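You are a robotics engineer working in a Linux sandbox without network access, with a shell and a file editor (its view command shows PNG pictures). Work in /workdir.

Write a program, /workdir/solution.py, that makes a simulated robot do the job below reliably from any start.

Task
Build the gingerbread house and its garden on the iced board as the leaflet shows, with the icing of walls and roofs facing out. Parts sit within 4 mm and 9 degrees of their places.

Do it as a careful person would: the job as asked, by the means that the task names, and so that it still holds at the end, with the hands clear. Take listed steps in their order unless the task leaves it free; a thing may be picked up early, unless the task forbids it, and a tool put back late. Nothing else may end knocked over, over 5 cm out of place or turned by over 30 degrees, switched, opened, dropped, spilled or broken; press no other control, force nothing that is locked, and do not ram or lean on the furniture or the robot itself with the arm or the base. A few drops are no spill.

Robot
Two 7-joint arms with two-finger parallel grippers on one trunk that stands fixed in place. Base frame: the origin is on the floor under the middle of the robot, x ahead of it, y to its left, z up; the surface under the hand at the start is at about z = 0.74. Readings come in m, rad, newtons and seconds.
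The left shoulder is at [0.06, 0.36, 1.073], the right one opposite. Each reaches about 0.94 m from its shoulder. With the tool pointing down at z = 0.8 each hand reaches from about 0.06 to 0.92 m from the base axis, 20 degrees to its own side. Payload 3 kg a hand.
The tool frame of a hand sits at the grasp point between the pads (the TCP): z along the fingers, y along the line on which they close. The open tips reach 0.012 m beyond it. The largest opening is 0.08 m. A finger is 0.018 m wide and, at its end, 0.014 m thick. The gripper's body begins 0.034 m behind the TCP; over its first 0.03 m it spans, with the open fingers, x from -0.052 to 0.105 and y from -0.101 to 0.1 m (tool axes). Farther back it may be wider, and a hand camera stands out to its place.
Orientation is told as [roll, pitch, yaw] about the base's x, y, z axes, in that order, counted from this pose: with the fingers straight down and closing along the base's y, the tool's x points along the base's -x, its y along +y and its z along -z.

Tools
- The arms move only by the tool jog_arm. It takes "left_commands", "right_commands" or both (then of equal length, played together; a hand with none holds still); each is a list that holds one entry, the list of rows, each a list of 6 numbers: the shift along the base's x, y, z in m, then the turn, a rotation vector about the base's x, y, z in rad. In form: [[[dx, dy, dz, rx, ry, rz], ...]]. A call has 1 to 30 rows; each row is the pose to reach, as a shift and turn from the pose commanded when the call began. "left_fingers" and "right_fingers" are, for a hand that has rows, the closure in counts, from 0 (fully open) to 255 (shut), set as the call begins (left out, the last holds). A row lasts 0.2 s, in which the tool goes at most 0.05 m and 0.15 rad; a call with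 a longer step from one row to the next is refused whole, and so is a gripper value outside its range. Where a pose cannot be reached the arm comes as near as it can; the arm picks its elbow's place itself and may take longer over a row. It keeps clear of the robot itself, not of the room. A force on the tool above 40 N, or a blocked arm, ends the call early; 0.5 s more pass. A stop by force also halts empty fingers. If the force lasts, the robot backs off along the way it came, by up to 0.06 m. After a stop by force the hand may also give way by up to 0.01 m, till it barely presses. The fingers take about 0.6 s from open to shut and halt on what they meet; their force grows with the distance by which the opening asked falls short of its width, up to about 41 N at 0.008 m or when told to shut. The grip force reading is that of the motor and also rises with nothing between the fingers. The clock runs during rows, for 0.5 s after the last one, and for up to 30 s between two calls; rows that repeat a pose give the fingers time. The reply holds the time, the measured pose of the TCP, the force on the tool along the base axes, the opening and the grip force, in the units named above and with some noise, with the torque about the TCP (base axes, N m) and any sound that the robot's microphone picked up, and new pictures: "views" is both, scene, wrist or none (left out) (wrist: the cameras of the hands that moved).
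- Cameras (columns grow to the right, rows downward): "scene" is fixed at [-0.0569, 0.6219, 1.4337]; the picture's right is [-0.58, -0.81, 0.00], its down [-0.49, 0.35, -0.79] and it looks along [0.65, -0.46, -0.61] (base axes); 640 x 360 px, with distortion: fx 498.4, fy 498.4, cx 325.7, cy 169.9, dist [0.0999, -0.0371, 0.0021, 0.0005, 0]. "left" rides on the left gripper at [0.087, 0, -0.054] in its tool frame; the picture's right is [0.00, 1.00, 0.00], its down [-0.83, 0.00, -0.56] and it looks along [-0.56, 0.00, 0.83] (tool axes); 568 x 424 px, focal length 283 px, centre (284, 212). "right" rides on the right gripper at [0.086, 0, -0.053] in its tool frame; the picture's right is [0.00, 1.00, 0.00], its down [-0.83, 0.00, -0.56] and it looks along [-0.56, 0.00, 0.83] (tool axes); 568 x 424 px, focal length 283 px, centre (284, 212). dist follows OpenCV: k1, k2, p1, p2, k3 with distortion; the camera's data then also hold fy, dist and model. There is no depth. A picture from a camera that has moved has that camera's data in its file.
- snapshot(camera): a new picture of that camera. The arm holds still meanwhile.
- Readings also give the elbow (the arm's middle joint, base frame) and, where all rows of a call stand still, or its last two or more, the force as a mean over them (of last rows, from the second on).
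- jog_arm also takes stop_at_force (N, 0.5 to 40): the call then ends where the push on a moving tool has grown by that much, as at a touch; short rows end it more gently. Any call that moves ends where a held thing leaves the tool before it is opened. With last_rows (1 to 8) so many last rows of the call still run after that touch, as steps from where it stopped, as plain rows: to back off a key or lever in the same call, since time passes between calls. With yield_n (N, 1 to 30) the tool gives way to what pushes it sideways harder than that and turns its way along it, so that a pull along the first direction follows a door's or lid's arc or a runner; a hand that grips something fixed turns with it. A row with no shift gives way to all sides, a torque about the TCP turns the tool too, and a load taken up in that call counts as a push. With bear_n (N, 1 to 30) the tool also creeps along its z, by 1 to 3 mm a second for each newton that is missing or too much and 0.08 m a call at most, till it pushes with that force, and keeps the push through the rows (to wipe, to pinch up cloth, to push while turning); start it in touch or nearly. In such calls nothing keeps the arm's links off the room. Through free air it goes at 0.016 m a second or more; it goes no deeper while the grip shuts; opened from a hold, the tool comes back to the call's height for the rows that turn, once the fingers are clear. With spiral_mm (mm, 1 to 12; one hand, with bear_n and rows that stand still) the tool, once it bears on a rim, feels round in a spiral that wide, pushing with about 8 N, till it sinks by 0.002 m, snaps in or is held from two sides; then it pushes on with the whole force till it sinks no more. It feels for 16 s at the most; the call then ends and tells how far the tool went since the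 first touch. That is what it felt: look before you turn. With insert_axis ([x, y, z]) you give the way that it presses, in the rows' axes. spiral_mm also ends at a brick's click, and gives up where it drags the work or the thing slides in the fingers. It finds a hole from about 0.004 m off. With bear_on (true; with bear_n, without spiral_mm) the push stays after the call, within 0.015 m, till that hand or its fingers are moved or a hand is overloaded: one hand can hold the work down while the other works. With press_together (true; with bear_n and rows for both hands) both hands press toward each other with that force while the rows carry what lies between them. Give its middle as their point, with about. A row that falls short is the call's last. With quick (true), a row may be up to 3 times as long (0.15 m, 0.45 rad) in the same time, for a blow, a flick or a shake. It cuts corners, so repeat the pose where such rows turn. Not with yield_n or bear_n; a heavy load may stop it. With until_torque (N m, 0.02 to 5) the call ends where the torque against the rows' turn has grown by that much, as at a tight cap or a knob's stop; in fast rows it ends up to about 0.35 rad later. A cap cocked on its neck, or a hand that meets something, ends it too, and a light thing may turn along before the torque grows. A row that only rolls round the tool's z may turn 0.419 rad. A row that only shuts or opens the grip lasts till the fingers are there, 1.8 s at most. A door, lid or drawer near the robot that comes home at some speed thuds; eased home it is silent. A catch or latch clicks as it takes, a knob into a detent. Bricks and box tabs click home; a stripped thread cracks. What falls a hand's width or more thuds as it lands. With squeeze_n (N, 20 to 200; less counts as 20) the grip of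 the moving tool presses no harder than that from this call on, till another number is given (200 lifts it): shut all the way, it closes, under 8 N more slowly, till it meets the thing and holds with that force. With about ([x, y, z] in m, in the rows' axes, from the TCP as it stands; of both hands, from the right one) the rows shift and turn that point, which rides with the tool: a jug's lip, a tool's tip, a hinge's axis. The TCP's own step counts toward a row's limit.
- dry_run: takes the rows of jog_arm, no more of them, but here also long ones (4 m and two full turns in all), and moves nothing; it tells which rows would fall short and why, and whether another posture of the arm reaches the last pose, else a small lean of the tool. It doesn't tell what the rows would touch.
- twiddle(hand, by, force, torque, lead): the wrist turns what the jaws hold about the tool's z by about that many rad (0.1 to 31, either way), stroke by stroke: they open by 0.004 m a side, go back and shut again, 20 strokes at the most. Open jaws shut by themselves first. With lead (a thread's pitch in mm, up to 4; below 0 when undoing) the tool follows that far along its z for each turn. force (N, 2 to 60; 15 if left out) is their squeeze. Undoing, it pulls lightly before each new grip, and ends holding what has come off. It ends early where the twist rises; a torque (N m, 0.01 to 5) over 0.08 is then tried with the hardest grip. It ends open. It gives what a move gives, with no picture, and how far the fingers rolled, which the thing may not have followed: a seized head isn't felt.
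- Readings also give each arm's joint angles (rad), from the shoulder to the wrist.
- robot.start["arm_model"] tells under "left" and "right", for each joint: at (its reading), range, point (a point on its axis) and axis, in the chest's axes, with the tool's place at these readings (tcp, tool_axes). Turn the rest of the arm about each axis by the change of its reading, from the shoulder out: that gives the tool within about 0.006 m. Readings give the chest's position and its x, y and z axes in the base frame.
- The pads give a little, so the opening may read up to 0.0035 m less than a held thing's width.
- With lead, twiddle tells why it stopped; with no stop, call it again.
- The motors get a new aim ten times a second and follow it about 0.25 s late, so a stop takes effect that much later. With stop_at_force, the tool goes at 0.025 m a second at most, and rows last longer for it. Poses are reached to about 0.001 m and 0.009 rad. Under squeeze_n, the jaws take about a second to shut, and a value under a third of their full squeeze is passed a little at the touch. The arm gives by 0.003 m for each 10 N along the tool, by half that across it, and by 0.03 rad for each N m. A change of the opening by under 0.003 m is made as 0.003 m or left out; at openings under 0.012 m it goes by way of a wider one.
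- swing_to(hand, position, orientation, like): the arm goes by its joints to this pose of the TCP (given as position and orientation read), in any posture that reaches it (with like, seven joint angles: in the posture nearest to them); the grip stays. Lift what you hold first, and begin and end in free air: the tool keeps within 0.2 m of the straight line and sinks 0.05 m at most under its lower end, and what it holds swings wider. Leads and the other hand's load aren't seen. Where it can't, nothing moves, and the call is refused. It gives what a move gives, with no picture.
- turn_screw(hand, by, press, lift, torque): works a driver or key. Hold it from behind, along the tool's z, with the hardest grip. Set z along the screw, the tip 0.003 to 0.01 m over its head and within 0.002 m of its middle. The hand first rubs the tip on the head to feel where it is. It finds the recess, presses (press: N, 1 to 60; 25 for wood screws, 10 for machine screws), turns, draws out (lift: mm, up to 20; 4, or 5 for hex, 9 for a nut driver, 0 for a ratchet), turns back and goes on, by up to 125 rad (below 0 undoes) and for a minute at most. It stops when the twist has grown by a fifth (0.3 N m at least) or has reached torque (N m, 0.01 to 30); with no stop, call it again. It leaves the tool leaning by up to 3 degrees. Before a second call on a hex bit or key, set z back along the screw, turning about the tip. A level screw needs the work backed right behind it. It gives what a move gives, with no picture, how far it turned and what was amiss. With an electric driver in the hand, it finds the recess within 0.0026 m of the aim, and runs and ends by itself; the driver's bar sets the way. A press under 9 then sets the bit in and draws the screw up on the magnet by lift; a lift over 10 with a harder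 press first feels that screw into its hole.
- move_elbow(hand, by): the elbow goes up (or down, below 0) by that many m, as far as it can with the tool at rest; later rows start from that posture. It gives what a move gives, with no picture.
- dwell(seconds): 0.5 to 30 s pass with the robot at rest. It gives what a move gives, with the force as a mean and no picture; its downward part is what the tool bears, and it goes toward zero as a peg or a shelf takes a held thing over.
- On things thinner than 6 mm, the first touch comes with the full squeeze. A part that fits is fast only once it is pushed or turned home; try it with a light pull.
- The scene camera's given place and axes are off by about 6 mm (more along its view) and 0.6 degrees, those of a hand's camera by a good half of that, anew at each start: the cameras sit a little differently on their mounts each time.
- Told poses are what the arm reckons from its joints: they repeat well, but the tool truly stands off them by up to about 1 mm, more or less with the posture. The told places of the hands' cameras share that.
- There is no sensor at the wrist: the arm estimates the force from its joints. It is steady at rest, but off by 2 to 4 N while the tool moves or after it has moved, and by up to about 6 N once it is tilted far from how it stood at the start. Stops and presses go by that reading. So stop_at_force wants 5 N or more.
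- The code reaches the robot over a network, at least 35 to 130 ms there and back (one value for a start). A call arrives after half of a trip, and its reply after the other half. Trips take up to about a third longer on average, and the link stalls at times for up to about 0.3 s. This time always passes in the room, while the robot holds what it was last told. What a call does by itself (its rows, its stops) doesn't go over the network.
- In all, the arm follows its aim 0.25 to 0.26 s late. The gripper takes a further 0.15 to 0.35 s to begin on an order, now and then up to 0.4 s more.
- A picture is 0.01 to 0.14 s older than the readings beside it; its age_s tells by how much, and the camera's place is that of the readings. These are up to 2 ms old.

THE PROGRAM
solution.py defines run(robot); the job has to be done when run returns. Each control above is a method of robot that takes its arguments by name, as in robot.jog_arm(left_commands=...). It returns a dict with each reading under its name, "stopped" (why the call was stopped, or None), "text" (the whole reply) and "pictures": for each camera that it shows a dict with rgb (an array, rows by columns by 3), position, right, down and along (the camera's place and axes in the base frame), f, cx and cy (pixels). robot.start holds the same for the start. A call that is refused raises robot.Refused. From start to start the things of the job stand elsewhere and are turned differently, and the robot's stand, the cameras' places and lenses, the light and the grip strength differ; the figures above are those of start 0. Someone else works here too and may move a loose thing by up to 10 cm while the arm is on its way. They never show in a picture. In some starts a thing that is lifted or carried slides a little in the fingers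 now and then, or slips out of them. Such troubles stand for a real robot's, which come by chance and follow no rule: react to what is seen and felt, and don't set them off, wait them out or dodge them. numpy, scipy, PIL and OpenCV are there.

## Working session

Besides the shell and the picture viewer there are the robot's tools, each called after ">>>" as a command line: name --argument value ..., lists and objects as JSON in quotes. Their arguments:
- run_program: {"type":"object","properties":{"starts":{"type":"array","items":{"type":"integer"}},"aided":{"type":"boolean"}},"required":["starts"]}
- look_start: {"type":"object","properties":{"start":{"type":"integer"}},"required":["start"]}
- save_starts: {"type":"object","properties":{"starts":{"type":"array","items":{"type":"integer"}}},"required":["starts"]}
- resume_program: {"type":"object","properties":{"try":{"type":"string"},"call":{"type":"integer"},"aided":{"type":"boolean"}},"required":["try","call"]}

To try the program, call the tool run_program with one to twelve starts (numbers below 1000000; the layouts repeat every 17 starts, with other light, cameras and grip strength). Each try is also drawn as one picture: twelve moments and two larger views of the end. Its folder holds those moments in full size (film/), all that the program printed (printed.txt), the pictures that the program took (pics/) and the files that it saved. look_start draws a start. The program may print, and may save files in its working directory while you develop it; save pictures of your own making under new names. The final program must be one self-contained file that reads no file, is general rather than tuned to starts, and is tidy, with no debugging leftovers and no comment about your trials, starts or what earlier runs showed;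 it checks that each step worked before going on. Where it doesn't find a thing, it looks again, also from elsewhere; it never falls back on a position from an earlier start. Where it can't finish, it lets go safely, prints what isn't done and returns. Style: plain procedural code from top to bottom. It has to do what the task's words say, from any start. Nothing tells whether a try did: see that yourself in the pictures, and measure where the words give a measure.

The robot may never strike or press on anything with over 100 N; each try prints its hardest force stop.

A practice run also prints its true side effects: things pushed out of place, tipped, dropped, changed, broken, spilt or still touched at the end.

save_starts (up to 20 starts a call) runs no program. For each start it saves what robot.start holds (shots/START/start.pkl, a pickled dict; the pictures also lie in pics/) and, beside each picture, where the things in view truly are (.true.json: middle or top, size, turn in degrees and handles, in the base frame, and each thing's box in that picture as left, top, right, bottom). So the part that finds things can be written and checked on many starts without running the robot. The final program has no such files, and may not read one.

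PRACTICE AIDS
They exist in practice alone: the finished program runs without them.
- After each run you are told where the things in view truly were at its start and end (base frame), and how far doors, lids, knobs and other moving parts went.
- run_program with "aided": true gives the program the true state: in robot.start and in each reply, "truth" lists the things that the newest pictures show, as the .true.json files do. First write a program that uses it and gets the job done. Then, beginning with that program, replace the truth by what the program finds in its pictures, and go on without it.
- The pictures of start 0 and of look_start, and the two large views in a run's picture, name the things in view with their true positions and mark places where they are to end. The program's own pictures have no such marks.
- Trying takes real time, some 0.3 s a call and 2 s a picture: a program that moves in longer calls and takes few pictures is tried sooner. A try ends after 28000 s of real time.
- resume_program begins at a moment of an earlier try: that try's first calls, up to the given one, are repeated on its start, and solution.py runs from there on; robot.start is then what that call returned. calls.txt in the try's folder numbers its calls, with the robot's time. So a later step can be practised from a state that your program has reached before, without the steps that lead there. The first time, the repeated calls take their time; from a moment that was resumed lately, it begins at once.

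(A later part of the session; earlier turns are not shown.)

```bash
cd /workdir && cat src/g_plan.py src/h_track.py
```

```text
# ---------------------------------------------------------------------------------------------------
# Choosing grips. A grip is the tool's pose in the part's frame. A stop is a pose of the part in which
# it is taken up or let go. A hold is a hand with a grip, at a stop.
# ---------------------------------------------------------------------------------------------------

STAND_OFF = 55 * MM               # how far back along the fingers a hand waits and looks before it grips
SPARE = 12 * MM                   # how much wider than the part the fingers open to take it
RELEASE = 7 * MM                  # and to let it go
HOVER = 20 * MM                   # how far a carried part stays above the height from which it goes straight down
AWKWARD = 6                       # the cost from which a part is rather set down and taken anew
PAD = np.stack(np.meshgrid(np.linspace(-8, 8, 7), 0, np.linspace(-9, 9, 7)), -1).reshape(-1, 3) * MM


def tool_frames(closing):
    """The tool's rotations that close along this line, one for each way of coming at it."""
    first = unit(np.cross(closing, (0, 1, 0) if abs(closing[1]) < 0.9 else (1, 0, 0)))
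    for angle in np.arange(0, 360, 15) * DEG:
        z = np.cos(angle) * first + np.sin(angle) * np.cross(closing, first)
        for y in (closing, -closing):
            yield np.c_[np.cross(y, z), y, z]


def face_grips(shape):
    """Grips on a plate's two faces, with their widths and costs."""
    solid = shape["solids"][0]
    for rotation in tool_frames(np.array([0.0, 1.0, 0.0])):
        local = (shape["skin"] - shape["middle"]) @ rotation
        for side in np.arange(-7, 8) * 9 * MM:
            strip = local[np.abs(local[:, 0] - side) < 6 * MM, 2]
            for depth in (2, 7, 13, 20) if len(strip) else ():
                grip = frame(rotation, shape["middle"] + rotation @ (side, 0, strip.min() + depth * MM))
                cover = np.mean(outline_distance(solid, carry(grip, PAD)) < 0)
                if cover > 0.4:
                    yield grip, 6 * MM, 1.5 * (1 - cover) ** 2 + 0.025 * max(13 - depth, 0) + 10 * abs(grip[0, 3])


def pinch_grips(shape):
    """Grips on the shape's pinches, with their widths and costs."""
    for a, b in np.array(shape["pinches"]) * MM:
        on_rim = abs(a[1]) < MM and shape["box"][1, 1] < 4 * MM
        for rotation in tool_frames(unit(b - a)):
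            depths = [(0, 3), (0, -1), (0, -4.5)] + [(-5, -5), (5, -5)] * (not on_rim)
            if on_rim and abs(rotation[1, 2]) > 0.6:
                slant = rotation[1, 0] * np.sign(rotation[1, 2])
                lowest = 10.5 * abs(rotation[1, 2]) + 9 * abs(slant)
                side = -6 * np.sign(slant) * (abs(slant) > 0.1)
                depths.append((side, (2.1 - lowest - side * slant) / abs(rotation[1, 2])))
            for side, depth in depths:
                grip = frame(rotation, (a + b) / 2 + rotation @ (side, 0, depth) * MM)
                lever = np.linalg.norm(np.cross((a + b) / 2 - shape["middle"], rotation[:, 1]))
                yield grip, np.linalg.norm(b - a), 0.8 * on_rim + 0.07 * (3 - depth) + 0.05 * abs(side) + 6 * lever


def grips_of(shape):
    """All grips in which the hand touches the shape with its pads only."""
    if "grips" not in shape:
        own = SimpleNamespace(points=shape["skin"], margins=np.zeros(len(shape["skin"])), table=-1, slabs=())
        options = list(pinch_grips(shape)) + (list(face_grips(shape)) if shape["plate"] else [])
        shape["grips"] = [SimpleNamespace(grip=grip, width=width, cost=cost) for grip, width, cost in options
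                          if boxes_clearance(own, grip, hand_boxes(width + 2 * MM), MM) > 0.4 * MM
                          and boxes_clearance(own, grip @ shift(z=-12 * MM), hand_boxes(width + SPARE), 2 * MM) > MM]
    return shape["grips"]


def make_stop(pose, rise, spare, cost=0, up=UP):
    return SimpleNamespace(pose=pose, rise=rise, up=up, lift=(rise + HOVER) * up, spare=spare, cost=cost)


def source_stops(job, part):
    """The poses in which the resting part can be taken. An upright plate may be tipped a little by the fingers."""
    pose, shape = part["pose"], part["shape"]
    rise = max([10 * MM] + [each["rise"] for each in STEPS if each["kind"] == part["kind"]
                            and np.linalg.norm((job.board["pose"] @ each["pose"] - pose)[:2, 3]) < 0.03])
    if is_round(shape):
        pose = pose @ turn(z=np.arctan2(-pose[2, 0], pose[2, 1]))
        return [make_stop(pose @ twin, rise, SPARE) for twin in shape["twins"]]
    if not (shape["plate"] and pose[2, 2] > 0.93 and pose[2, 3] < job.table + BOARD_HEIGHT - 4 * MM):
        return [make_stop(pose, rise, SPARE)]
    lean = np.arctan2(pose[2, 1], pose[2, 2])
    stops = []
    for angle in np.array([0, -5, 5, -9, 9]) * DEG:
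        tipped, change = pose @ turn(x=angle - lean), abs(angle - lean)
        spare = SPARE + 2 * change * shape["box"][1, 2]
        stops.append(make_stop(tipped, rise, spare, 0.1 * abs(angle) / DEG + 0.02 * change / DEG, tipped[:3, 2]))
    return stops


def goal_stops(shape, goal, rise):
    """The poses in which the part may be let go at its goal. A gumdrop may fall the last bit into its hole."""
    falls = (0, 2.5 * MM, 5 * MM) if is_round(shape) else (0,)
    return [make_stop(shifted(goal @ twin, fall * UP), rise - fall, RELEASE, 100 * fall + (k > 0 and shape["plate"]))
            for k, twin in enumerate(shape["twins"]) for fall in falls]


def waiting_stops(job, part, around):
    """Free places off the board where the part can wait: for a plate, where plates stood in the racks."""
    shape = part["shape"]
    if shape["plate"]:
        poses = [stand @ shift(x=along * MM) @ facing for stand in job.stands for along in (0, -12, 12)
                 for facing in (np.eye(4), ABOUT_FACE)]
    else:
        rest = turn(x=-90 * DEG) if part["kind"] == "roof" else np.eye(4)
        spots = job.random.uniform((-0.14, -0.36, -np.pi), (0.05, 0.36, np.pi), (120, 3))
        poses = np.array([job.board["pose"] @ shift(x, y) @ turn(z=yaw) @ rest for x, y, yaw in spots if abs(y) > 0.18])
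        poses[:, 2, 3] += job.table - lowest_corner(shape, poses)
    body = shape["box"][None] + ((0, 0, 10 * MM * shape["plate"]), (0, 0, 0))
    loose = SimpleNamespace(points=around.points, margins=around.margins, table=-1, slabs=around.slabs)
    return [make_stop(pose, 8 * MM * shape["plate"], RELEASE) for pose in poses
            if boxes_clearance(loose, pose, body) > (1.5 if shape["plate"] else 15) * MM]


def near(around, point, radius):
    keep = np.linalg.norm(around.points - point, axis=1) < radius + around.margins
    keep[0] = True
    return SimpleNamespace(points=around.points[keep], margins=around.margins[keep], table=around.table, slabs=around.slabs)


def stop_clearance(around, tool, width, stop):
    """The hand's clearance where it takes or leaves a part: on its way in and out, and while it lifts the part."""
    wide, shut = hand_boxes(width + stop.spare), hand_boxes(width)
    tests = [(tool @ shift(z=-back), wide) for back in (0, 12 * MM, 30 * MM, STAND_OFF)]
    tests += [(shifted(tool, stop.lift * share), shut) for share in (0.25, 0.6, 1)]
    least = np.inf
    for pose, boxes in tests:
        least = min(least, boxes_clearance(around, pose, boxes, 8 * MM))
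        if least < -MM:
            break
    return least


def holds_at(job, hand, grips, stops, around, needed=0.6 * MM):
    """For each of the grips that serves at one of the stops, the best such hold, under the grip's number."""
    tools = (np.array([stop.pose for stop in stops])[:, None] @ np.array([each.grip for each in grips])).reshape(-1, 4, 4)
    at, number = np.divmod(np.arange(len(tools)), len(grips))
    corners = placed_points(tools, hand_boxes(0)[:, BOX_CORNERS, [0, 1, 2]].reshape(-1, 3))
    keep = np.flatnonzero((tools[:, 2, 2] < 0.1) & (corners[..., 2] > floor_height(job, corners) + needed).all(1))
    cost, joints = np.full(len(tools), np.inf), np.zeros((len(tools), 7))
    joints[keep], strain = solve_joints(job.arms[hand], tools[keep])
    cost[keep] = np.array([stop.cost for stop in stops])[at[keep]] + 0.6 * strain + 0.7 * (1 + tools[keep, 2, 2])
    for moved in (tools @ shift(z=-STAND_OFF), shifted(tools, np.array([stop.lift for stop in stops])[at])):
        keep = np.flatnonzero(np.isfinite(cost))
        cost[keep] += 0.1 * solve_joints(job.arms[hand], moved[keep], joints[keep])[1]
    for tool in job.setbacks[hand]:
        cost += (np.abs(tools - tool)[:, :3] < (0.35, 0.35, 0.35, 15 * MM)).all((1, 2))
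    zones = [near(around, stop.pose[:3, 3], 0.35) for stop in stops]
    balls = link_balls(job.arms[hand], joints)
    holds, tried = {}, np.zeros(len(grips), int)
    for k in np.argsort(cost)[:np.isfinite(cost).sum()]:
        g, stop = number[k], stops[at[k]]
        if g in holds and (cost[k] + grips[g].cost > holds[g].cost or tried[g] > 4):
            continue
        gap = stop_clearance(zones[at[k]], tools[k], grips[g].width, stop)
        if gap > needed and links_clearance(zones[at[k]], balls[k]) > 5 * MM:
            tried[g] += 1
            total = cost[k] + grips[g].cost + 1.5 * (1 - gap / (8 * MM)) ** 3
            if g not in holds or total < holds[g].cost:
                holds[g] = SimpleNamespace(hand=hand, grip=grips[g].grip, width=grips[g].width, cost=total, stop=stop,
                                           joints=joints[k], gap=gap)
    return holds


def hands_fit_together(giver, taker):
    """Whether both hands have room on the part, also while the one comes and the other goes."""
    if giver.grip[:3, 2] @ taker.grip[:3, 2] > 0.6:
        return False
    for still, moving in ((giver, taker), (taker, giver)):
        around = gather(-1, hand_points(still.grip, still.width + SPARE))
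        boxes = hand_boxes(moving.width + SPARE)
        if any(boxes_clearance(around, moving.grip @ shift(z=-back), boxes, 5 * MM) < 3 * MM for back in (0, 0.02, STAND_OFF)):
            return False
    return True


def find_meeting(job, part, giver, taker, around):
    """A pose of the part, low over a free place, at which it can pass from one hold to the other."""
    if not hands_fit_together(giver, taker):
        return None
    shape, count = part["shape"], 6000
    poses = np.tile(np.eye(4), (count, 1, 1))
    poses[:, :3, :3] = Rotation.from_quat(job.random.normal(size=(count, 4))).as_matrix()
    spots = carry(job.board["pose"], job.random.uniform((-0.11, -0.32, 0.04), (0, 0.32, 0.24), (count, 3)))
    poses = shifted(poses, spots) @ shift(*-shape["middle"])
    fingers = {hold.hand: (poses @ hold.grip)[:, :3, 2] for hold in (giver, taker)}
    keep = (np.maximum(fingers["left"][:, 2], fingers["right"][:, 2]) < 0.25) & (fingers["left"][:, 1] < fingers["right"][:, 1])
    poses, spots = poses[keep], spots[keep]
    standing = around.points[around.points[:, 2] > job.table + BOARD_HEIGHT + 4 * MM][::20]
    crowd = np.exp(-np.sum((spots[:, None, :2] - standing[:, :2]) ** 2, 2) / 0.07 ** 2).max(1, initial=0)
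    cost, balls = 4 * (spots[:, 2] - job.table) + crowd, {}
    for hold in (giver, taker):
        joints, strain = solve_joints(job.arms[hold.hand], poses @ hold.grip)
        cost += strain + 0.3 * (1 + fingers[hold.hand][keep, 2])
        cost += 0.3 * solve_joints(job.arms[hold.hand], poses @ hold.grip @ shift(z=-STAND_OFF), joints)[1]
        balls[hold.hand] = link_balls(job.arms[hold.hand], joints)
    for k in np.argsort(cost)[:min(np.isfinite(cost).sum(), 60)]:
        gaps = [boxes_clearance(around, poses[k], shape["box"][None])]
        for hold, other in ((giver, taker), (taker, giver)):
            tool = poses[k] @ hold.grip
            arm = gather(job.table, [(balls[other.hand][k], LINK_RADIUS + 20 * MM)])
            for zone in (around, arm):
                gaps += [boxes_clearance(zone, tool @ shift(z=-back), hand_boxes(FULL_OPENING)) for back in (0, STAND_OFF)]
                gaps.append(links_clearance(zone, balls[hold.hand][k]))
        if min(gaps) > 20 * MM:
            return poses[k]
    return None


def varied(holds, count):
    """The cheapest of the holds that differ clearly from each other."""
    kept = []
    for hold in sorted(holds, key=lambda each: each.cost):
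        if len(kept) < count and not any(
                other.hand == hold.hand and (np.abs(other.grip - hold.grip)[:3] < (0.3, 0.3, 0.3, 14 * MM)).all() for other in kept):
            kept.append(hold)
    return kept


def carrying(job, starts, stops, around, needed=0.6 * MM):
    """The cheapest plan in which one of the holds takes the part to one of the stops, or None."""
    plans = []
    for hand in HANDS:
        own = [hold for hold in starts if hold.hand == hand]
        for number, last in holds_at(job, hand, own, stops, around, needed).items() if own and stops else ():
            plans.append(SimpleNamespace(first=own[number], last=last, cost=last.cost))
    return min(plans, key=lambda plan: plan.cost, default=None)


def by_way_of_a_rest(job, part, starts, ends, around):
    """The cheapest plan that sets the part down where one of the last holds can take it up, or None."""
    plans = []
    for stop in waiting_stops(job, part, around)[:60]:
        plan = carrying(job, starts, [stop], around)
        again = plan and carrying(job, ends, source_stops(job, dict(part, pose=stop.pose)), around, 2 * MM)
        if again:
            plans.append((plan.cost + again.cost, plan))
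    return min(plans, key=lambda pair: pair[0])[1] if plans else None


def by_passing(job, part, starts, ends, around):
    """The cheapest plan that passes the part from one of the first holds to one of the last, or None."""
    pairs = sorted(((a, b) for a in starts for b in ends if a.hand != b.hand), key=lambda pair: pair[0].cost + pair[1].cost)
    for giver, taker in pairs:
        meeting = find_meeting(job, part, giver, taker, around)
        if meeting is not None:
            return SimpleNamespace(first=giver, last=None, taker=taker, meeting=meeting)
    return None


def by_passing_twice(job, part, starts, ends, around):
    """A plan that passes the part to a hold from which it can be passed back to one of the last holds, or None."""
    for hand in HANDS:
        givers, takers = [[hold for hold in holds if hold.hand == hand][:12] for holds in (starts, ends)]
        between = [SimpleNamespace(hand=OTHER[hand], **vars(each)) for each in grips_of(part["shape"])]
        for middle in varied(between, 200) if givers and takers else ():
            if any(hands_fit_together(giver, middle) for giver in givers) and by_passing(job, part, [middle], takers, around):
                plan = by_passing(job, part, givers, [middle], around)
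                if plan:
                    return plan
    return None


def find_plan(job, part, stops):
    """The next leg of the part's way to one of the stops: a first hold, and a last hold or a meeting of the hands."""
    around = surroundings(job, "left", [part], other_arm=False)
    grips = grips_of(part["shape"])
    starts = [SimpleNamespace(hand=hand, grip=inverse(job.in_hand[hand]), width=job.width[hand], cost=0)
              for hand in HANDS if job.held[hand] is part]
    needed = -0.5 * MM if starts else 0.6 * MM
    starts = starts or [hold for hand in HANDS for hold in holds_at(job, hand, grips, source_stops(job, part), around).values()]
    direct = carrying(job, starts, stops, around, needed)
    if not starts or not stops or (direct and direct.cost < AWKWARD):
        return direct
    ends = varied([hold for hand in HANDS for hold in holds_at(job, hand, grips, stops, around).values()], 60)
    starts = varied(starts, 40)
    return (by_way_of_a_rest(job, part, starts, ends, around) or direct or by_passing(job, part, starts, ends, around)
            or by_passing_twice(job, part, starts, ends, around))
# ---------------------------------------------------------------------------------------------------
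# Keeping track of the parts
# ---------------------------------------------------------------------------------------------------

SEATED = 3 * MM, 6 * DEG          # how near its place a part has to be seen
WIDE_LOOKS = [(0.04, 0.33, 0, 45, 0.38), (-0.08, 0.36, 0, 80, 0.33), (0.05, 0.38, 75, 48, 0.35),
              (0.17, 0.33, 10, 80, 0.3), (0.07, 0.33, -75, 48, 0.36)]
WIDER_LOOKS = [(-0.1, 0.12, -20, 75, 0.3), (0.15, 0.12, -30, 65, 0.3), (0.1, 0.55, 40, 60, 0.33),
               (-0.1, 0.55, 40, 75, 0.33), (-0.02, 0.3, 130, 60, 0.3)]


def middle_of(part):
    return carry(part["pose"], part["shape"]["middle"])


def missing_parts(job):
    return [part for part in job.parts if part["pose"] is None]


def parts_near(job, point, radius):
    return [part for part in standing_things(job)[len(job.fixtures):]
            if np.linalg.norm(middle_of(part) - point) < radius + part["shape"]["radius"]]


def nearest_twin(shape, pose, goal):
    """Of all poses that serve as the goal, the one that is turned most like the pose."""
    if is_round(shape):
        relative = inverse(goal) @ pose
        return goal @ turn(z=np.arctan2(relative[1, 0] - relative[0, 1], relative[0, 0] + relative[1, 1]))
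    return min((goal @ twin for twin in shape["twins"]), key=lambda twin: gap_between(twin, pose)[1])


def misfit(shape, pose, goal):
    """How far a part's middle is from where it should be, and by what angle the part is turned."""
    centre = shift(*shape["middle"])
    return gap_between(pose @ centre, nearest_twin(shape, pose, goal) @ centre)


def part_in_place(job, step):
    for part in standing_things(job)[len(job.fixtures):]:
        if part["kind"] == step["kind"]:
            distance, angle = misfit(part["shape"], part["pose"], job.board["pose"] @ step["pose"])
            if distance < SEATED[0] and angle < SEATED[1]:
                return part
    return None


def on_board(job, view):
    """The view with its camera set right by the board's edges. The arms know their pose less well than that."""
    spread = np.repeat([0.7 * MM, 0.002], 3)
    seen = fit_pose(BOARD, job.board["pose"], [in_scene(job, view, [job.board])], spread, (5, 3, 2, 2), view["camera"])[0]
    return dict(view, camera=job.board["pose"] @ inverse(seen) @ view["camera"], by_arm=view["camera"])


def look_around(job, point, looks=((-70, 42), (0, 80), (15, 42), (90, 50)), distance=0.24):
    """Views of a point from several sides, by the free hands."""
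    views = []
    for hand in [hand for hand in HANDS if not job.held[hand]]:
        if not job.held[OTHER[hand]]:
            park(job, OTHER[hand])
        views += [look_at(job, hand, point, SIDE[hand] * heading * DEG, dip * DEG, distance) for heading, dip in looks]
    return [on_board(job, view) for view in views if view]


def look_over_table(job, looks):
    """Views of the table on both sides of the board."""
    views = []
    for hand in [hand for hand in HANDS if not job.held[hand]]:
        for ahead, out, heading, dip, distance in looks:
            target = np.r_[job.board["pose"][:2, 3] + (ahead, SIDE[hand] * out), job.table + 0.02]
            views.append(look_at(job, hand, target, SIDE[hand] * heading * DEG, dip * DEG, distance))
        park(job, hand)
    return [view for view in views if view]


def review(job, part, views, doubt):
    """Checks a resting part in the views. It gets a new pose if it has moved, and none if it is plainly not there."""
    shape, pose = part["shape"], part["pose"]
    views = best_views([in_scene(job, view, [part]) for view in views], middle_of(part), 6)
    stayed = judged_fit(shape, pose, views, np.repeat([0.2 * MM, 0.004], 3), (2, 2))
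    if stayed.sureness > SURE or stayed.evidence < 40:
        return
    starts = [pose] + [pose @ turn(x=angle * DEG) for angle in (-12, 12) if shape["plate"]]
    moved = max((refit(job, shape, start, views) for start in starts), key=lambda fit: fit.merit)
    if moved.sureness > max(LIKELY, stayed.sureness + 0.15):
        part["pose"] = settled(job, shape, moved.pose)
    elif stayed.sureness < doubt:
        part["pose"] = None


def search_near(job, point, views):
    """Looks for missing parts around a point, in views of it, and checks the other parts there."""
    hints = []
    for doubt, needed in ((0.08, SURE), (0.2, LIKELY)):
        for part in parts_near(job, point, 0.1):
            review(job, part, views, doubt)
        hints = search_missing(job, views, point, np.array([0.16, 0.16, 0.16]), needed)
    return hints


def find_parts(job, places=()):
    """Looks at the places, and then farther afield, till no part is missing."""
    places, looks = list(places), [WIDE_LOOKS, WIDER_LOOKS]
    for _ in range(10):
        if places:
            place = places.pop(0)
            hints = search_near(job, place, look_around(job, place))
            places += [hint for hint in hints if np.linalg.norm(hint - place) > 0.05][:1]
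        elif looks and missing_parts(job):
            job.overview += look_over_table(job, looks.pop(0))
            places = search_table(job)
        if not missing_parts(job):
            break
    job.overview = []


def search_table(job):
    return search_missing(job, job.overview, job.board["pose"][:3, 3] + (0.03, 0, 0), np.array([0.3, 0.7, 0.1]), SURE)


def survey(job):
    """Finds the board, the leaflet, the racks and all parts."""
    close = find_board(job)
    job.overview = look_over_table(job, WIDE_LOOKS)
    job.leaflet.update(pose=find_leaflet(job, close + job.overview[::len(WIDE_LOOKS)]), margin=3 * MM)
    job.overview += close[::3]
    search_table(job)
    job.fixtures += racks_under(job, job.parts)
    if missing_parts(job):
        find_parts(job, search_table(job))
        job.fixtures[2:] = racks_under(job, job.parts)
    job.overview = []
```

```bash
cd /workdir && cat src/i_work.py src/z_main.py tail_log.py cfg.py dev.py ed.py build.py
```

```text
# ---------------------------------------------------------------------------------------------------
# Taking, passing and placing a part
# ---------------------------------------------------------------------------------------------------

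ABOVE_MOUTH = 3 * MM              # where a part stops for a last look before it goes in
ABOVE_SEAT = 0.6 * MM             # where it is let go: a part that is pressed down springs over
FEEL = np.array([(0, 0), (0, 0), (0, 1), (0, -1), (1, 0), (-1, 0), (0, 2), (0, -2)]) * 0.9 * MM


def watch(job, hold, shape, also=None):
    """Aims the free hand's camera at the hold's stop, from another side than the camera of the hand that works there."""
    hand, stop = OTHER[hold.hand], hold.stop
    tool = stop.pose @ hold.grip
    keep_off = []
    for each in [hold] + [also] * (also is not None):
        at = each.stop.pose @ each.grip
        tools = np.array([at, shifted(at, each.stop.lift), at @ shift(z=-STAND_OFF)])
        balls = link_balls(job.arms[each.hand], solve_joints(job.arms[each.hand], tools, np.tile(each.joints, (3, 1)))[0])
        groups = [group for pose in tools for group in hand_points(pose, each.width + each.stop.spare)]
        groups.append((carry(shifted(each.stop.pose, each.stop.lift), shape["skin"]), 15 * MM))
        keep_off.append(gather(job.table, groups + [(balls.reshape(-1, 3), LINK_RADIUS)]))
    target = carry(stop.pose, shape["middle"]) + stop.up * stop.rise / 2
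    cameras = cameras_around(target, np.array([0.19, 0.24, 0.3, 0.38]))
    own = unit(target - (tool @ job.lens[hold.hand])[:3, 3])
    cost = 1.5 * (cameras.along @ own) ** 2 + 1.5 * np.abs(np.log(cameras.distance / 0.19)) + 0.1 * np.abs(cameras.roll)
    cost += np.abs(cameras.dip - 35 * DEG) + shape["plate"] * (1 - np.abs(cameras.along @ stop.pose[:3, 1]))
    points = carry(shifted(stop.pose, stop.up * (stop.rise + ABOVE_MOUTH)), shape["skin"][::7])
    points = np.vstack([points, points - stop.up * stop.rise])
    blockers = [(thing["shape"]["faces"], thing["pose"]) for thing in parts_near(job, target, 0.2)]
    blockers.append(([face for box in hand_boxes(hold.width) for face in box_faces(box)], shifted(tool, stop.up * stop.rise)))
    aimed = aim_camera(job, hand, cameras, cost, points, blockers, keep_off)
    job.watching = (hand, job.aim[hand], stop.pose) if aimed else None


def is_watching(job, hold):
    return (job.watching and job.watching[0] == OTHER[hold.hand] and gap_between(job.watching[2], hold.stop.pose)[0] < 0.01
            and gap_between(job.watching[1], job.aim[job.watching[0]])[0] < 0.01)


def fit_held(job, hand, views):
    """Fits the part that the hand holds. It may have slid and turned between the pads."""
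    part, shape = job.held[hand], job.held[hand]["shape"]
    tool = tool_pose(job, hand)
    for view in views:
        if view["hand"] == hand and "by_arm" in view:
            tool = view["camera"] @ inverse(view["by_arm"]) @ tool
    pose = tool @ job.in_hand[hand]
    views = [in_scene(job, view, [part]) for view in views]
    spread = np.array([4 * MM, 0.7 * MM, 4 * MM, 0.015, 0.07, 0.015])
    fits = [judged_fit(shape, pose, views, spread, (5, 4, 3, 2, 2, 2), about=tool, creases=True)]
    while len(fits) < 16 and max(fit.sureness for fit in fits) < (0.75 if len(fits) < 5 else SURE):
        slid = tool @ from_twist(job.random.normal(size=6) * spread * (1, 0, 1, 0, 1, 0) * len(fits) / 6) @ job.in_hand[hand]
        fits.append(judged_fit(shape, slid, views, spread, (10, 8, 5, 4, 3, 2, 2, 2), about=tool, creases=True))
    return max(fits, key=lambda fit: fit.sureness * fit.merit)


def measure_held(job, hand):
    """Sees with both cameras where the held part is against the board."""
    fit = fit_held(job, hand, [on_board(job, take_view(job, each)) for each in (hand, OTHER[hand])])
    if fit.sureness < 0.25:
        raise Trouble(f"the {job.held[hand]['kind']} is not seen well in the {hand} hand")
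    job.held[hand]["pose"] = fit.pose
    job.in_hand[hand] = inverse(tool_pose(job, hand)) @ fit.pose


def close_on(job, part, hold, tool):
    """Comes in along the fingers, with care, and shuts them on the part."""
    hand = hold.hand
    stopped = follow(job, hand, [tool @ shift(z=-35 * MM), tool @ shift(z=-15 * MM)], 5 * MM, stop_at_force=TOUCH)
    stopped = stopped or follow(job, hand, [tool], 2 * MM, stop_at_force=TOUCH)
    if stopped and gap_between(job.aim[hand], tool)[0] < 4 * MM:
        stopped = follow(job, hand, [job.aim[hand] @ shift(z=-0.7 * MM)])
    if not stopped:
        opening = set_opening(job, hand, 0)
        if -4.5 * MM < opening - hold.width < 3 * MM:
            job.held[hand], job.width[hand] = part, hold.width
            job.in_hand[hand] = inverse(hold.grip) @ shift(*hold.grip[:3, :3] @ ((inverse(job.aim[hand]) @ tool)[:3, 3] * (1, 0, 1)))
            return
        set_opening(job, hand, hold.width + SPARE)
    follow(job, hand, [tool @ shift(z=-STAND_OFF)], 10 * MM)
    raise Trouble(f"the {hand} hand did not get hold of the {part['kind']}: {stopped or 'wrong width'}")


def take(job, part, hold):
    """Looks at the resting part from close by, grips it and lifts it."""
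    hand, stop, shape = hold.hand, hold.stop, part["shape"]
    travel(job, hand, stop.pose @ hold.grip @ shift(z=-STAND_OFF), min(hold.width + stop.spare, FULL_OPENING))
    views = [in_scene(job, take_view(job, hand), [part])]
    fit = judged_fit(shape, part["pose"], views, np.array([2 * MM, 2 * MM, 0.7 * MM, 0.015, 0.015, 0.03]),
                     (10, 8, 5, 4, 3, 2, 2, 2), about=shift(*middle_of(part)), creases=True)
    if fit.sureness < LIKELY or gap_between(fit.pose, part["pose"])[0] > 5 * MM:
        raise Trouble(f"the {part['kind']} is not where it was")
    change = fit.pose @ inverse(part["pose"])
    if is_round(shape):
        change = shift(*carry(change, middle_of(part)) - middle_of(part))
    part["pose"] = change @ part["pose"]
    if is_racked(job, part):
        job.stands.append(shift(*part["pose"][:2, 3], job.table + RACK_FLOOR) @ turn(z=heading_of(part["pose"])))
    close_on(job, part, hold, change @ stop.pose @ hold.grip)
    stopped = follow(job, hand, [shifted(job.aim[hand], stop.lift)], 5 * MM, stop_at_force=2 * TOUCH)
    if stopped:
        let_go(job, hand)
        raise Trouble(f"the {part['kind']} is stuck: {stopped}")


def let_go(job, hand, spare=RELEASE):
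    """Opens the fingers a little, and draws them back."""
    job.held[hand] = None
    set_opening(job, hand, job.width[hand] + spare)
    follow(job, hand, [job.aim[hand] @ shift(z=-STAND_OFF)], 8 * MM)


def hand_over(job, part, giver, taker, meeting):
    """Passes the part from the giving hand to the taker's hold."""
    park(job, taker.hand)
    travel(job, giver, meeting @ inverse(job.in_hand[giver]))
    travel(job, taker.hand, meeting @ taker.grip @ shift(z=-STAND_OFF), min(taker.width + SPARE, FULL_OPENING))
    fit = fit_held(job, giver, [take_view(job, hand) for hand in (giver, taker.hand)])
    if fit.sureness < 0.25:
        raise Trouble(f"the {part['kind']} is not seen well in the {giver} hand")
    job.in_hand[giver] = inverse(tool_pose(job, giver)) @ fit.pose
    if not hands_fit_together(SimpleNamespace(grip=inverse(job.in_hand[giver]), width=job.width[giver]), taker):
        raise Trouble(f"the {part['kind']} has slid in the {giver} hand")
    close_on(job, part, taker, fit.pose @ taker.grip)
    let_go(job, giver, SPARE)
    park(job, giver)


def bring_to(job, hand, pose):
    """The tool's pose that brings the held part to this pose. The hand first turns, if that is worth it."""
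    part = job.held[hand]
    pose = nearest_twin(part["shape"], part["pose"], pose)
    if gap_between(pose, part["pose"])[1] * part["shape"]["radius"] > 0.4 * MM:
        turned = frame(pose[:3, :3], part["pose"][:3, 3] + 1 * MM * UP) @ inverse(job.in_hand[hand])
        follow(job, hand, [turned], 5 * MM)
    return frame(job.aim[hand][:3, :3], tool_pose(job, hand)[:3, 3] + pose[:3, 3] - part["pose"][:3, 3])


def put(job, part, hold):
    """Carries the part to the hold's stop, sets it in by sight and touch, and lets go."""
    hand, stop, shape = hold.hand, hold.stop, part["shape"]
    travel(job, hand, shifted(stop.pose, stop.lift) @ inverse(job.in_hand[hand]))
    if not is_watching(job, hold):
        watch(job, hold, shape)
    measure_held(job, hand)
    around = surroundings(job, hand, [part], other_arm=False)
    for feel in FEEL:
        if stop_clearance(around, stop.pose @ inverse(job.in_hand[hand]), hold.width, stop) < -1 * MM:
            raise Trouble(f"the {part['kind']} has slid too far in the {hand} hand")
        seat = stop.pose @ shift(*feel * shape["plate"])
        mouth = shifted(seat, stop.up * (stop.rise + ABOVE_MOUTH))
        for _ in range(3):
            follow(job, hand, [bring_to(job, hand, mouth)], 4 * MM, stop_at_force=TOUCH)
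            measure_held(job, hand)
            if corner_gap(shape, part["pose"], mouth) < 2 * MM:
                break
        above = bring_to(job, hand, mouth)
        if follow(job, hand, [above, shifted(above, stop.up * (ABOVE_SEAT - stop.rise - ABOVE_MOUTH))], 2 * MM, stop_at_force=TOUCH):
            follow(job, hand, [shifted(job.aim[hand], ABOVE_SEAT * UP)])
        measure_held(job, hand)
        if corner_gap(shape, part["pose"], stop.pose) < 3.5 * MM:
            let_go(job, hand)
            return
        follow(job, hand, [shifted(above, 4 * MM * stop.up)], 5 * MM, stop_at_force=2 * TOUCH)
        measure_held(job, hand)
    raise Trouble(f"the {part['kind']} does not go in")


def corner_gap(shape, pose, goal):
    """The farthest that any corner of the part is from where it should be."""
    corners = [carry(each, shape["corners"]) for each in (pose, nearest_twin(shape, pose, goal))]
    return np.linalg.norm(corners[0] - corners[1], axis=1).max()


def check_placed(job, part, hand):
    """Sees how the part that was just let go has come to rest, and whether its neighbours have stayed."""
    views = [on_board(job, take_view(job, each)) for each in (hand, OTHER[hand])]
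    seen = [in_scene(job, view, [part]) for view in views]
    fit = judged_fit(part["shape"], part["pose"], seen, np.repeat([2 * MM, 0.04], 3), (7, 5, 4, 3, 2, 2), creases=True)
    if fit.sureness < LIKELY:
        raise Trouble(f"the {part['kind']} has not stayed where it was let go")
    part["pose"] = settled(job, part["shape"], fit.pose)
    for other in parts_near(job, middle_of(part), 0.08):
        review(job, other, views, 0.08)


def move_part(job, part, stops):
    """Makes one leg of the part's way to one of the stops."""
    plan = find_plan(job, part, stops)
    if plan is None:
        raise Trouble(f"no way was found to move the {part['kind']}")
    hand = plan.first.hand
    try:
        if not job.held[hand]:
            if plan.last:
                watch(job, plan.last, part["shape"], plan.first)
            take(job, part, plan.first)
        if plan.last:
            put(job, part, plan.last)
            check_placed(job, part, hand)
        else:
            hand_over(job, part, hand, plan.taker, plan.meeting)
    except Trouble:
        job.setbacks[hand] += [hold.stop.pose @ hold.grip for hold in (plan.first, plan.last) if hasattr(hold, "stop")]
        raise
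# ---------------------------------------------------------------------------------------------------
# The job
# ---------------------------------------------------------------------------------------------------

LEGS = 14                         # how many moves are spent on one step at the most


def new_job(robot):
    start = robot.start
    job = SimpleNamespace(robot=robot, reading=start, table=0.74, board=None, leaflet=None, fixtures=[], stands=[],
                          parts=[dict(kind=step["kind"], shape=SHAPES[step["kind"]], pose=None) for step in STEPS],
                          held=dict.fromkeys(HANDS), in_hand={}, width={}, watching=None, overview=[],
                          setbacks={hand: [] for hand in HANDS}, random=np.random.default_rng(1),
                          arms={hand: read_arm(start, hand) for hand in HANDS},
                          mount=dict.fromkeys(HANDS, np.eye(4)), balance=dict.fromkeys(HANDS, (1, 1, 1)))
    job.aim = {hand: tool_pose(job, hand) for hand in HANDS}
    job.lens = {hand: inverse(job.aim[hand]) @ make_view(start["pictures"][hand])["told"] for hand in HANDS}
    return job


def goal_on_supports(job, step):
    """The step's goal, shifted toward where the parts that it rests on truly stand."""
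    goal = job.board["pose"] @ step["pose"]
    mouth = goal[:3, 3] + step["rise"] * UP / 2
    offsets = [np.zeros(3)]
    for support in [each for each in STEPS if each["name"] in step["rests_on"]]:
        part = part_in_place(job, support)
        meant = nearest_twin(part["shape"], part["pose"], job.board["pose"] @ support["pose"])
        offsets += [carry(part["pose"] @ inverse(meant), mouth) - mouth] * 2
    return shifted(goal, np.mean(offsets, 0) * (1, 1, 0))


def spare_parts(job):
    """The parts that are known but not in their place."""
    placed = [part_in_place(job, step) for step in STEPS]
    return [part for part in job.parts if part["pose"] is not None and not any(part is each for each in placed)]


def next_move(job, step):
    """The part to move for this step, and its stops. What lies loose on the board is cleared off first."""
    goal = goal_on_supports(job, step)
    spare = spare_parts(job)
    fitting = [part for part in spare if part["kind"] == step["kind"]]
    part = min(fitting, default=None, key=lambda each: np.linalg.norm(middle_of(each) - goal[:3, 3])
               - (np.linalg.norm(middle_of(each)[:2] - goal[:2, 3]) < 0.05) - 2 * step["pose"][1, 3] * middle_of(each)[1])
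    loose = [each for each in spare if each is not part and floor_height(job, middle_of(each)) > job.table
             and not any(np.linalg.norm((job.board["pose"] @ other["pose"] - each["pose"])[:3, 3]) < 6 * MM
                         for other in STEPS if other["kind"] == each["kind"])]
    held = [each for each in job.held.values() if each]
    mover = (held + sorted(loose, key=lambda each: -middle_of(each)[2]) + [part])[0]
    if mover is None:
        raise Trouble(f"no {step['kind']} was found")
    if mover["kind"] == step["kind"] and (not loose or mover is part and not held or held):
        return mover, goal_stops(mover["shape"], goal, step["rise"])
    return mover, waiting_stops(job, mover, surroundings(job, "left", [mover], other_arm=False))


def work_on(job, step):
    """One move toward the step. After any trouble the place is looked over again."""
    part, stops = next_move(job, step)
    try:
        move_part(job, part, stops)
    except Trouble as trouble:
        print(f"{step['name']}: {trouble}")
        if not any(job.held.values()):
            place = np.r_[middle_of(part)[:2], floor_height(job, middle_of(part)) + 0.02]
            if isinstance(trouble, Dropped):
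                part["pose"] = None
            find_parts(job, [place])


def open_steps(job):
    return [step for step in STEPS if not part_in_place(job, step)]


def build(job):
    """Works through the leaflet's steps in their order, and goes back to any that has come undone."""
    legs = dict.fromkeys([step["name"] for step in STEPS], 0)
    looked_over = False
    while True:
        undone = [step["name"] for step in open_steps(job)]
        steps = [step for step in open_steps(job) if legs[step["name"]] < LEGS and not set(step["rests_on"]) & set(undone)]
        if steps:
            legs[steps[0]["name"]] += 1
            looked_over = False
            try:
                work_on(job, steps[0])
            except Trouble as trouble:
                print(f"{steps[0]['name']}: {trouble}")
        elif looked_over:
            return
        else:
            views = look_around(job, job.board["pose"][:3, 3] + 0.03 * UP, ((-80, 35), (-25, 35), (10, 70)), 0.3)
            for part in parts_near(job, job.board["pose"][:3, 3], 0.18):
                review(job, part, views, 0.15)
            if missing_parts(job):
                find_parts(job, [job.board["pose"][:3, 3]])
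            looked_over = True


def run(robot):
    job = new_job(robot)
    try:
        survey(job)
        build(job)
    except Trouble as trouble:
        print(trouble)
    for hand in HANDS:
        park(job, hand)
    undone = [step["name"] for step in (open_steps(job) if job.board else STEPS)]
    print("Not done: " + ", ".join(undone) if undone else "The house and its garden are built.")
import pickle,time,traceback,json
np.set_printoptions(suppress=True,linewidth=200,precision=2)
LOG=open('log.txt','w');CNT=[0];JOB=[None];ONLY=globals().get('ONLY',99);SAVE=globals().get('SAVE',True)
def log(*a):
    j=JOB[0];print(f"[{CNT[0]} {j.reading['t'] if j else 0:.0f}s]",*a,file=LOG,flush=True)
def slim(v): return {k:x for k,x in v.items() if k not in('image','maps','depth','known','gains')}
def state(job):
    return dict(parts=[(p['kind'],p['pose']) for p in job.parts],held={h:[i for i,p in enumerate(job.parts) if p is job.held[h]] for h in HANDS},in_hand=dict(job.in_hand),width=dict(job.width),board=job.board and job.board['pose'],table=job.table,
      leaflet=job.leaflet and job.leaflet['pose'],racks=[(f['pose'],f['shape']['box']) for f in job.fixtures[2:]],stands=list(job.stands),mount=job.mount,balance=job.balance,lens=job.lens,arms=job.arms,aim=dict(job.aim),setbacks=job.setbacks,
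      reading={k:v for k,v in job.reading.items() if k!='pictures'},calls=CNT[0])
def dump(name,job,views=(),**k):
    if SAVE:
        vs=[]
        for v in views:
            v=slim(v);p=dict(v['picture']);p['rgb']=cv2.imencode('.jpg',p['rgb'][...,::-1],[1,97,cv2.IMWRITE_JPEG_SAMPLING_FACTOR,cv2.IMWRITE_JPEG_SAMPLING_FACTOR_444])[1];v['picture']=p;vs.append(v)
        pickle.dump(dict(state(job),views=vs,**k),open(f'd{CNT[0]:04d}_{name}.pkl','wb'))
def tw(T): t=to_twist(T);return f"{(t[:3]*1000).round(1)}{np.degrees(t[3:]).round(1)}"
def rel(a,b): return f"{((a[:3,3]-b[:3,3])*1000).round(1)}{np.degrees(rotation_vector(a@inverse(b))).round(1)}"
def tru(job,part,pose):
    T=[t for t in job.reading.get('truth') or [] if part['kind'].split()[-1] in t['name']]
    if not T: return ''
    c=carry(pose,part['shape']['corners']);c=(c.min(0)+c.max(0))/2;t=min(T,key=lambda t:np.linalg.norm(c-t['centre']))
    return f" TRUE{((np.array(t['centre'])-c)*1000).round(1)} yaw{t['yaw']} tilt{t['tilt']}"
def desc(h,base=None):
    T=(h.stop.pose if base is None else base)@h.grip if base is not None or hasattr(h,'stop') else h.grip
    return f"{h.hand[0]} w{h.width*1000:.0f} p{(h.grip[:3,3]*1000).round().astype(int)} z{T[:3,2].round(2)} c{h.cost:.1f}"+(f" g{h.gap*1000:.1f} s{h.stop.cost:.1f}" if hasattr(h,'gap') else '')
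def wrap(name,before=None,after=None):
    f=globals()[name]
    def g(*a,**k):
        c=before(*a,**k) if before else None;t0=time.process_time()
        r=f(*a,**k)
        if after: after(r,time.process_time()-t0,*a,**k)
        return r
    globals()[name]=g
class Spy:
    def __init__(s,r): s.r=r;s.start=r.start;s.Refused=r.Refused
    def __getattr__(s,n):
        def f(**k):
            CNT[0]+=1;r=getattr(s.r,n)(**k)
            if n=='jog_arm' and r['stopped']:
                h='left' if 'left_commands' in k else 'right';log('  STOP',h,r['stopped'][:70],'F',r[h+'_ft_force'],'at',r[h+'_position'])
            return r
        return f
GOAL=[None]
wrap('find_plan',None,lambda P,t,job,part,stops:(dump('plan',job,part=[i for i,p in enumerate(job.parts) if p is part][0],stops=stops),log('PLAN',part['kind'],f'{t:.0f}s',P and (desc(P.first)+' > '+(desc(P.last)+(' GOAL' if any(P.last.stop is s for s in stops) else ' REST') if P.last else 'MEET '+desc(P.taker,P.meeting)+str(P.meeting[:3,3]))))))
wrap('put',lambda job,part,hold:GOAL.__setitem__(0,hold.stop.pose))
wrap('watch',None,lambda r,t,job,hold,*a:log('  watch',job.watching and tw(job.watching[1]@job.lens[job.watching[0]])))
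def _held(fit,t,job,hand,views):
    p=job.held[hand];dump('held',job,views,hand=hand,fit=fit.pose)
    g=GOAL[0] if GOAL[0] is not None else fit.pose
    log(f"  held s{fit.sureness:.2f} n{fit.evidence} {t:.1f}s change",rel(fit.pose,tool_pose(job,hand)@job.in_hand[hand]),'goal',rel(fit.pose,nearest_twin(p['shape'],fit.pose,g)),tru(job,p,fit.pose))
wrap('fit_held',None,_held)
LAST=[None]
wrap('judged_fit',None,lambda r,t,shape,pose,*a,**k:LAST.__setitem__(0,(r,pose)))
def _tv(v,t,job,hand): VIEWS.append(v);del VIEWS[:-2]
VIEWS=[];wrap('take_view',None,_tv)
def _co(job,part,hold,tool):
    r,p=LAST[0];dump('grip',job,VIEWS[-1:],fit=r.pose,start=p,kind=part['kind']);log(f"  grip s{r.sureness:.2f} n{r.evidence}",rel(r.pose,p),tru(job,part,r.pose))
wrap('close_on',_co,lambda r,t,job,part,hold,tool:log('  opening',job.reading[hold.hand+'_opening'],'F',job.reading[hold.hand+'_ft_force']))
def _cp(r,t,job,part,hand):
    dump('placed',job,VIEWS);log('  PLACED',part['kind'],part['pose'] is not None and (rel(part['pose'],nearest_twin(part['shape'],part['pose'],GOAL[0]))+tru(job,part,part['pose'])))
wrap('check_placed',None,_cp)
_review=review
def review(job,part,views,doubt):
    old=part['pose'];_review(job,part,views,doubt)
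    if part['pose'] is not old: log('  REVIEW',part['kind'],'lost' if part['pose'] is None else rel(part['pose'],old),f"s{LAST[0][0].sureness:.2f}")
wrap('search_near',lambda job,point,views:dump('near',job,views,point=point),lambda r,t,job,point,views:log('  NEAR',point,f'{t:.0f}s missing',[p['kind'] for p in missing_parts(job)],len(r)))
wrap('search_table',lambda job:dump('table',job,job.overview),lambda r,t,job:log('  TABLE',f'{t:.0f}s missing',[p['kind'] for p in missing_parts(job)],len(r)))
wrap('search',None,lambda r,t,job,shape,*a:log('    search',[k for k in SHAPES if SHAPES[k] is shape][0],r and f"s{r.sureness:.2f} {tw(r.pose)}") if job.stands or r is None or r.sureness<.6 else None)
_init=Trouble.__init__
def _ti(s,*a):
    _init(s,*a);log('TROUBLE',*a,LAST[0] and f"s{LAST[0][0].sureness:.2f} n{LAST[0][0].evidence}")
    if JOB[0].board: dump('trouble',JOB[0],VIEWS,fit=LAST[0] and LAST[0][0].pose)
Trouble.__init__=_ti
wrap('new_job',None,lambda job,t,robot:JOB.__setitem__(0,job))
def _wo(job,step):
    if STEPS.index(step)>=ONLY if False else [s['name'] for s in STEPS].index(step['name'])>=ONLY: raise SystemError('only')
    log('STEP',step['name'])
wrap('work_on',_wo)
_run=run
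def run(robot):
    t0=time.time()
    try: _run(Spy(robot))
    except SystemError: pass
    except Exception: log(traceback.format_exc());print(traceback.format_exc()[-600:])
    job=JOB[0];dump('end',job);print(f'{CNT[0]} calls {time.time()-t0:.0f}s real {time.process_time():.0f}s cpu')
    if job.board:
        for st in STEPS:
            ps=[p for p in job.parts if p['kind']==st['kind'] and p['pose'] is not None];g=job.board['pose']@st['pose']
            if ps: p=min(ps,key=lambda p:misfit(p['shape'],p['pose'],g)[0]);log('END',st['name'],rel(p['pose'],nearest_twin(p['shape'],p['pose'],g)))
ONLY=5
import glob,pickle,time,json
for f in sorted(glob.glob('/workdir/src/*.py')): exec(compile(open(f).read(),f,'exec'))
np.set_printoptions(suppress=True,linewidth=170,precision=3)
def mk(pic,bal=np.ones(3),M=np.eye(4)): return with_known(make_view(pic,bal,M),[])
def ld(f): return pickle.load(open(f,'rb'))
def truthpose(t):
    n=t['name'].replace('gingerbread ','');c=np.array(t['centre']);y=t['yaw']*DEG
    if n=='roof': return n,shift(c[0],c[1],0.743)@turn(z=y+90*DEG)@turn(x=-90*DEG)@shift(z=-0.031)
    if n=='gumdrop': return 'red gumdrop',shift(c[0],c[1],0.74)
    return n,shift(c[0],c[1],t['foot_top_z'][0])@turn(z=y)
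def overlay(v,items,k=3,crop=None,creases=False,pad=25):
    im=cv2.resize(np.clip(v['image'],0,255).astype(np.uint8),None,fx=k,fy=k,interpolation=cv2.INTER_CUBIC);al=[]
    for sh,T in items:
        e=visible_edges(sh,T,v,creases);px=project(v,carry(T,e['rows'][:,:3]));al.append(px)
        for p,o in zip(px,e['outline']): cv2.circle(im,tuple(np.round((p+0.5)*k-0.5).astype(int)),0 if k<3 else 1,(0,255,255) if o else (255,255,0),-1)
    if crop and sum(map(len,al)):
        al=np.vstack(al);a=np.maximum(al.min(0)-pad,0).astype(int)*k;b=(al.max(0)+pad).astype(int)*k;im=im[a[1]:b[1],a[0]:b[0]]
    return im[::-1,::-1]
def sheet(ims,name,W=1700):
    rows=[];cur=[];w=0
    for im in ims:
        if cur and w+im.shape[1]>W: rows.append(cur);cur=[];w=0
        cur.append(im);w+=im.shape[1]
    rows.append(cur);out=np.zeros((sum(max(i.shape[0] for i in r) for r in rows),max(sum(i.shape[1] for i in r) for r in rows),3),np.uint8);y=0
    for r in rows:
        x=0
        for im in r: out[y:y+im.shape[0],x:x+im.shape[1]]=im;x+=im.shape[1]
        y+=max(i.shape[0] for i in r)
    cv2.imwrite(f'/workdir/pics/{name}.png',out[...,::-1])
ML=from_twist(np.array([2.1,-1.8,3.9,-1.4,1.2,-0.6])/1000);MR=from_twist(np.array([1.1,-4.9,6.4,-3.7,2.4,1.3])/1000)
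def v9(n,h):
    d=ld(f'runs/009_start59/{n}.pkl');return mk(d['pic'],[1/1.06,1,1/.965] if h=='l' else [1,1,1],ML if h=='l' else MR),d
def tool(r,h): return frame(Rotation.from_euler('xyz',r[h+'_orientation']).as_matrix()@np.diag([-1.,1,-1]),r[h+'_position'])
def truths(s):
    out=[]
    for f in glob.glob(f'/workdir/shots/{s%17}/pics/*.true.json'):
        for t in json.load(open(f))['things']:
            if not any(t['name']==o['name'] and t['centre']==o['centre'] for o in out): out.append(t)
    return out
def survey(s):
    d=ld(sorted(glob.glob(f'/workdir/runs/*_start{s}/survey.pkl'))[-1])
    full=lambda v: dict(v,**{k:x for k,x in make_view(v['picture'],d['balance'][v['hand']]).items() if k in('image','maps')})
    job=SimpleNamespace(robot=None,reading=d['reading'],table=d['board'][2,3]-BOARD_HEIGHT,board=dict(shape=BOARD,pose=d['board']),parts=[],held=dict.fromkeys(HANDS),in_hand={},random=np.random.default_rng(1),arms=d['arms'],mount=d['mount'],balance=d['balance'],lens=d['lens'])
    job.fixtures=[job.board];job.aim={h:tool_pose(job,h) for h in HANDS}
    return job,[full(v) for v in d['close']],[full(v) for v in d['views']]
def img(v,k=1): return cv2.resize(np.clip(v['image'],0,255).astype(np.uint8)[::-1,::-1],None,fx=k,fy=k,interpolation=cv2.INTER_AREA)
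def scene(s):
    job,c,v=survey(s);F=ld(f'found{s}.pkl');job.fixtures.append(dict(shape=LEAFLET,pose=F[-1][1],margin=3*MM))
    job.parts=[dict(kind=k,shape=SHAPES[k],pose=settled(job,SHAPES[k],T)) for k,T in F[:-1]];job.fixtures+=racks_under(job,job.parts)
    job.setbacks={h:[] for h in HANDS};job.stands=[];job.width={}
    return job
def desc(h,base=None):
    T=(h.stop.pose if base is None else base)@h.grip
    return f"{h.hand[0]} w{h.width*1000:.0f} p{(h.grip[:3,3]*1000).round().astype(int)} z{T[:3,2].round(2)} c{h.cost:.1f}"+(f" g{h.gap*1000:.1f} s{h.stop.cost:.1f}" if hasattr(h,'gap') else '')
def upto(s,n):
    job=scene(s)
    for i,st in enumerate(STEPS):
        goal=job.board['pose']@st['pose']
        part=min([p for p in job.parts if p['kind']==st['kind'] and 'done' not in p],key=lambda p:np.linalg.norm((p['pose']-goal)[:3,3]-(0,np.sign(st['pose'][1,3]),0)))
        if part['shape']['plate']: job.stands.append(shift(*part['pose'][:2,3],job.table+RACK_FLOOR)@turn(z=np.arctan2(part['pose'][1,0],part['pose'][0,0])))
        if i==n: return job,part,st,goal
        part['pose']=goal;part['done']=1
def load(run,n):
    f=sorted(glob.glob(f'/workdir/runs/{run}/d{n:04d}_*.pkl' if isinstance(n,int) else f'/workdir/runs/{run}/d{n}*.pkl'))[0];d=ld(f)
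    job=SimpleNamespace(robot=None,random=np.random.default_rng(1),watching=None,overview=[],**{k:d[k] for k in('reading','table','in_hand','width','stands','mount','balance','lens','arms','aim','setbacks')})
    job.parts=[dict(kind=k,shape=SHAPES[k],pose=T) for k,T in d['parts']];job.held={h:job.parts[i[0]] if i else None for h,i in d['held'].items()}
    job.board=dict(shape=BOARD,pose=d['board']);job.leaflet=dict(shape=LEAFLET,pose=d['leaflet'],margin=3*MM);job.fixtures=[job.leaflet,job.board]
    for T,b in d['racks']: job.fixtures.append(dict(shape=rack_shape(b[0,0]/MM,b[1,0]/MM),pose=T))
    vs=[]
    for v in d['views']:
        p=dict(v['picture'],rgb=cv2.imdecode(v['picture']['rgb'],1)[...,::-1]);m=make_view(p,job.balance[v['hand']]);vs.append(dict(v,picture=p,image=m['image'],maps=m['maps']))
    return job,vs,d
def tw(T): t=to_twist(T);return f"{(t[:3]*1000).round(1)}{np.degrees(t[3:]).round(1)}"
def rel(a,b): return f"{((a[:3,3]-b[:3,3])*1000).round(1)}{np.degrees(rotation_vector(a@inverse(b))).round(1)}"
def sub(f,a,b,n=1):
    f=f if '.' in f else __import__('glob').glob(f'/workdir/src/{f}_*.py')[0]
    s=open(f).read();assert s.count(a)>=1,(f,a);assert n==0 or s.count(a)==1,('many',f,a);open(f,'w').write(s.replace(a,b))
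def redef(f,name,text):
    import re
    f=f if '.' in f else __import__('glob').glob(f'/workdir/src/{f}_*.py')[0]
    s=open(f).read();m=re.search(r'^def '+name+r'\(.*?(?=^\S|\Z)',s,re.S|re.M) 
    i=s.index('def '+name+'(') if s.startswith('def '+name+'(') else s.index('\ndef '+name+'(')+1
    m=re.search(r'\n\n\n(?=\S)|\Z',s[i:]);j=i+m.start()
    rest=s[j:] if text.strip() else s[j:].lstrip('\n')
    open(f,'w').write((s[:i]+text.strip('\n')+rest).rstrip('\n')+'\n')
import glob,sys
s=''.join(open(f).read().rstrip('\n')+'\n\n\n' for f in sorted(glob.glob('/workdir/src/*.py'))).rstrip('\n')+'\n'
for t in sys.argv[1:]: s+='\n\n'+open(t).read()
compile(s,'solution.py','exec');open('/workdir/solution.py','w').write(s);print(len(s.splitlines()),'lines')
```

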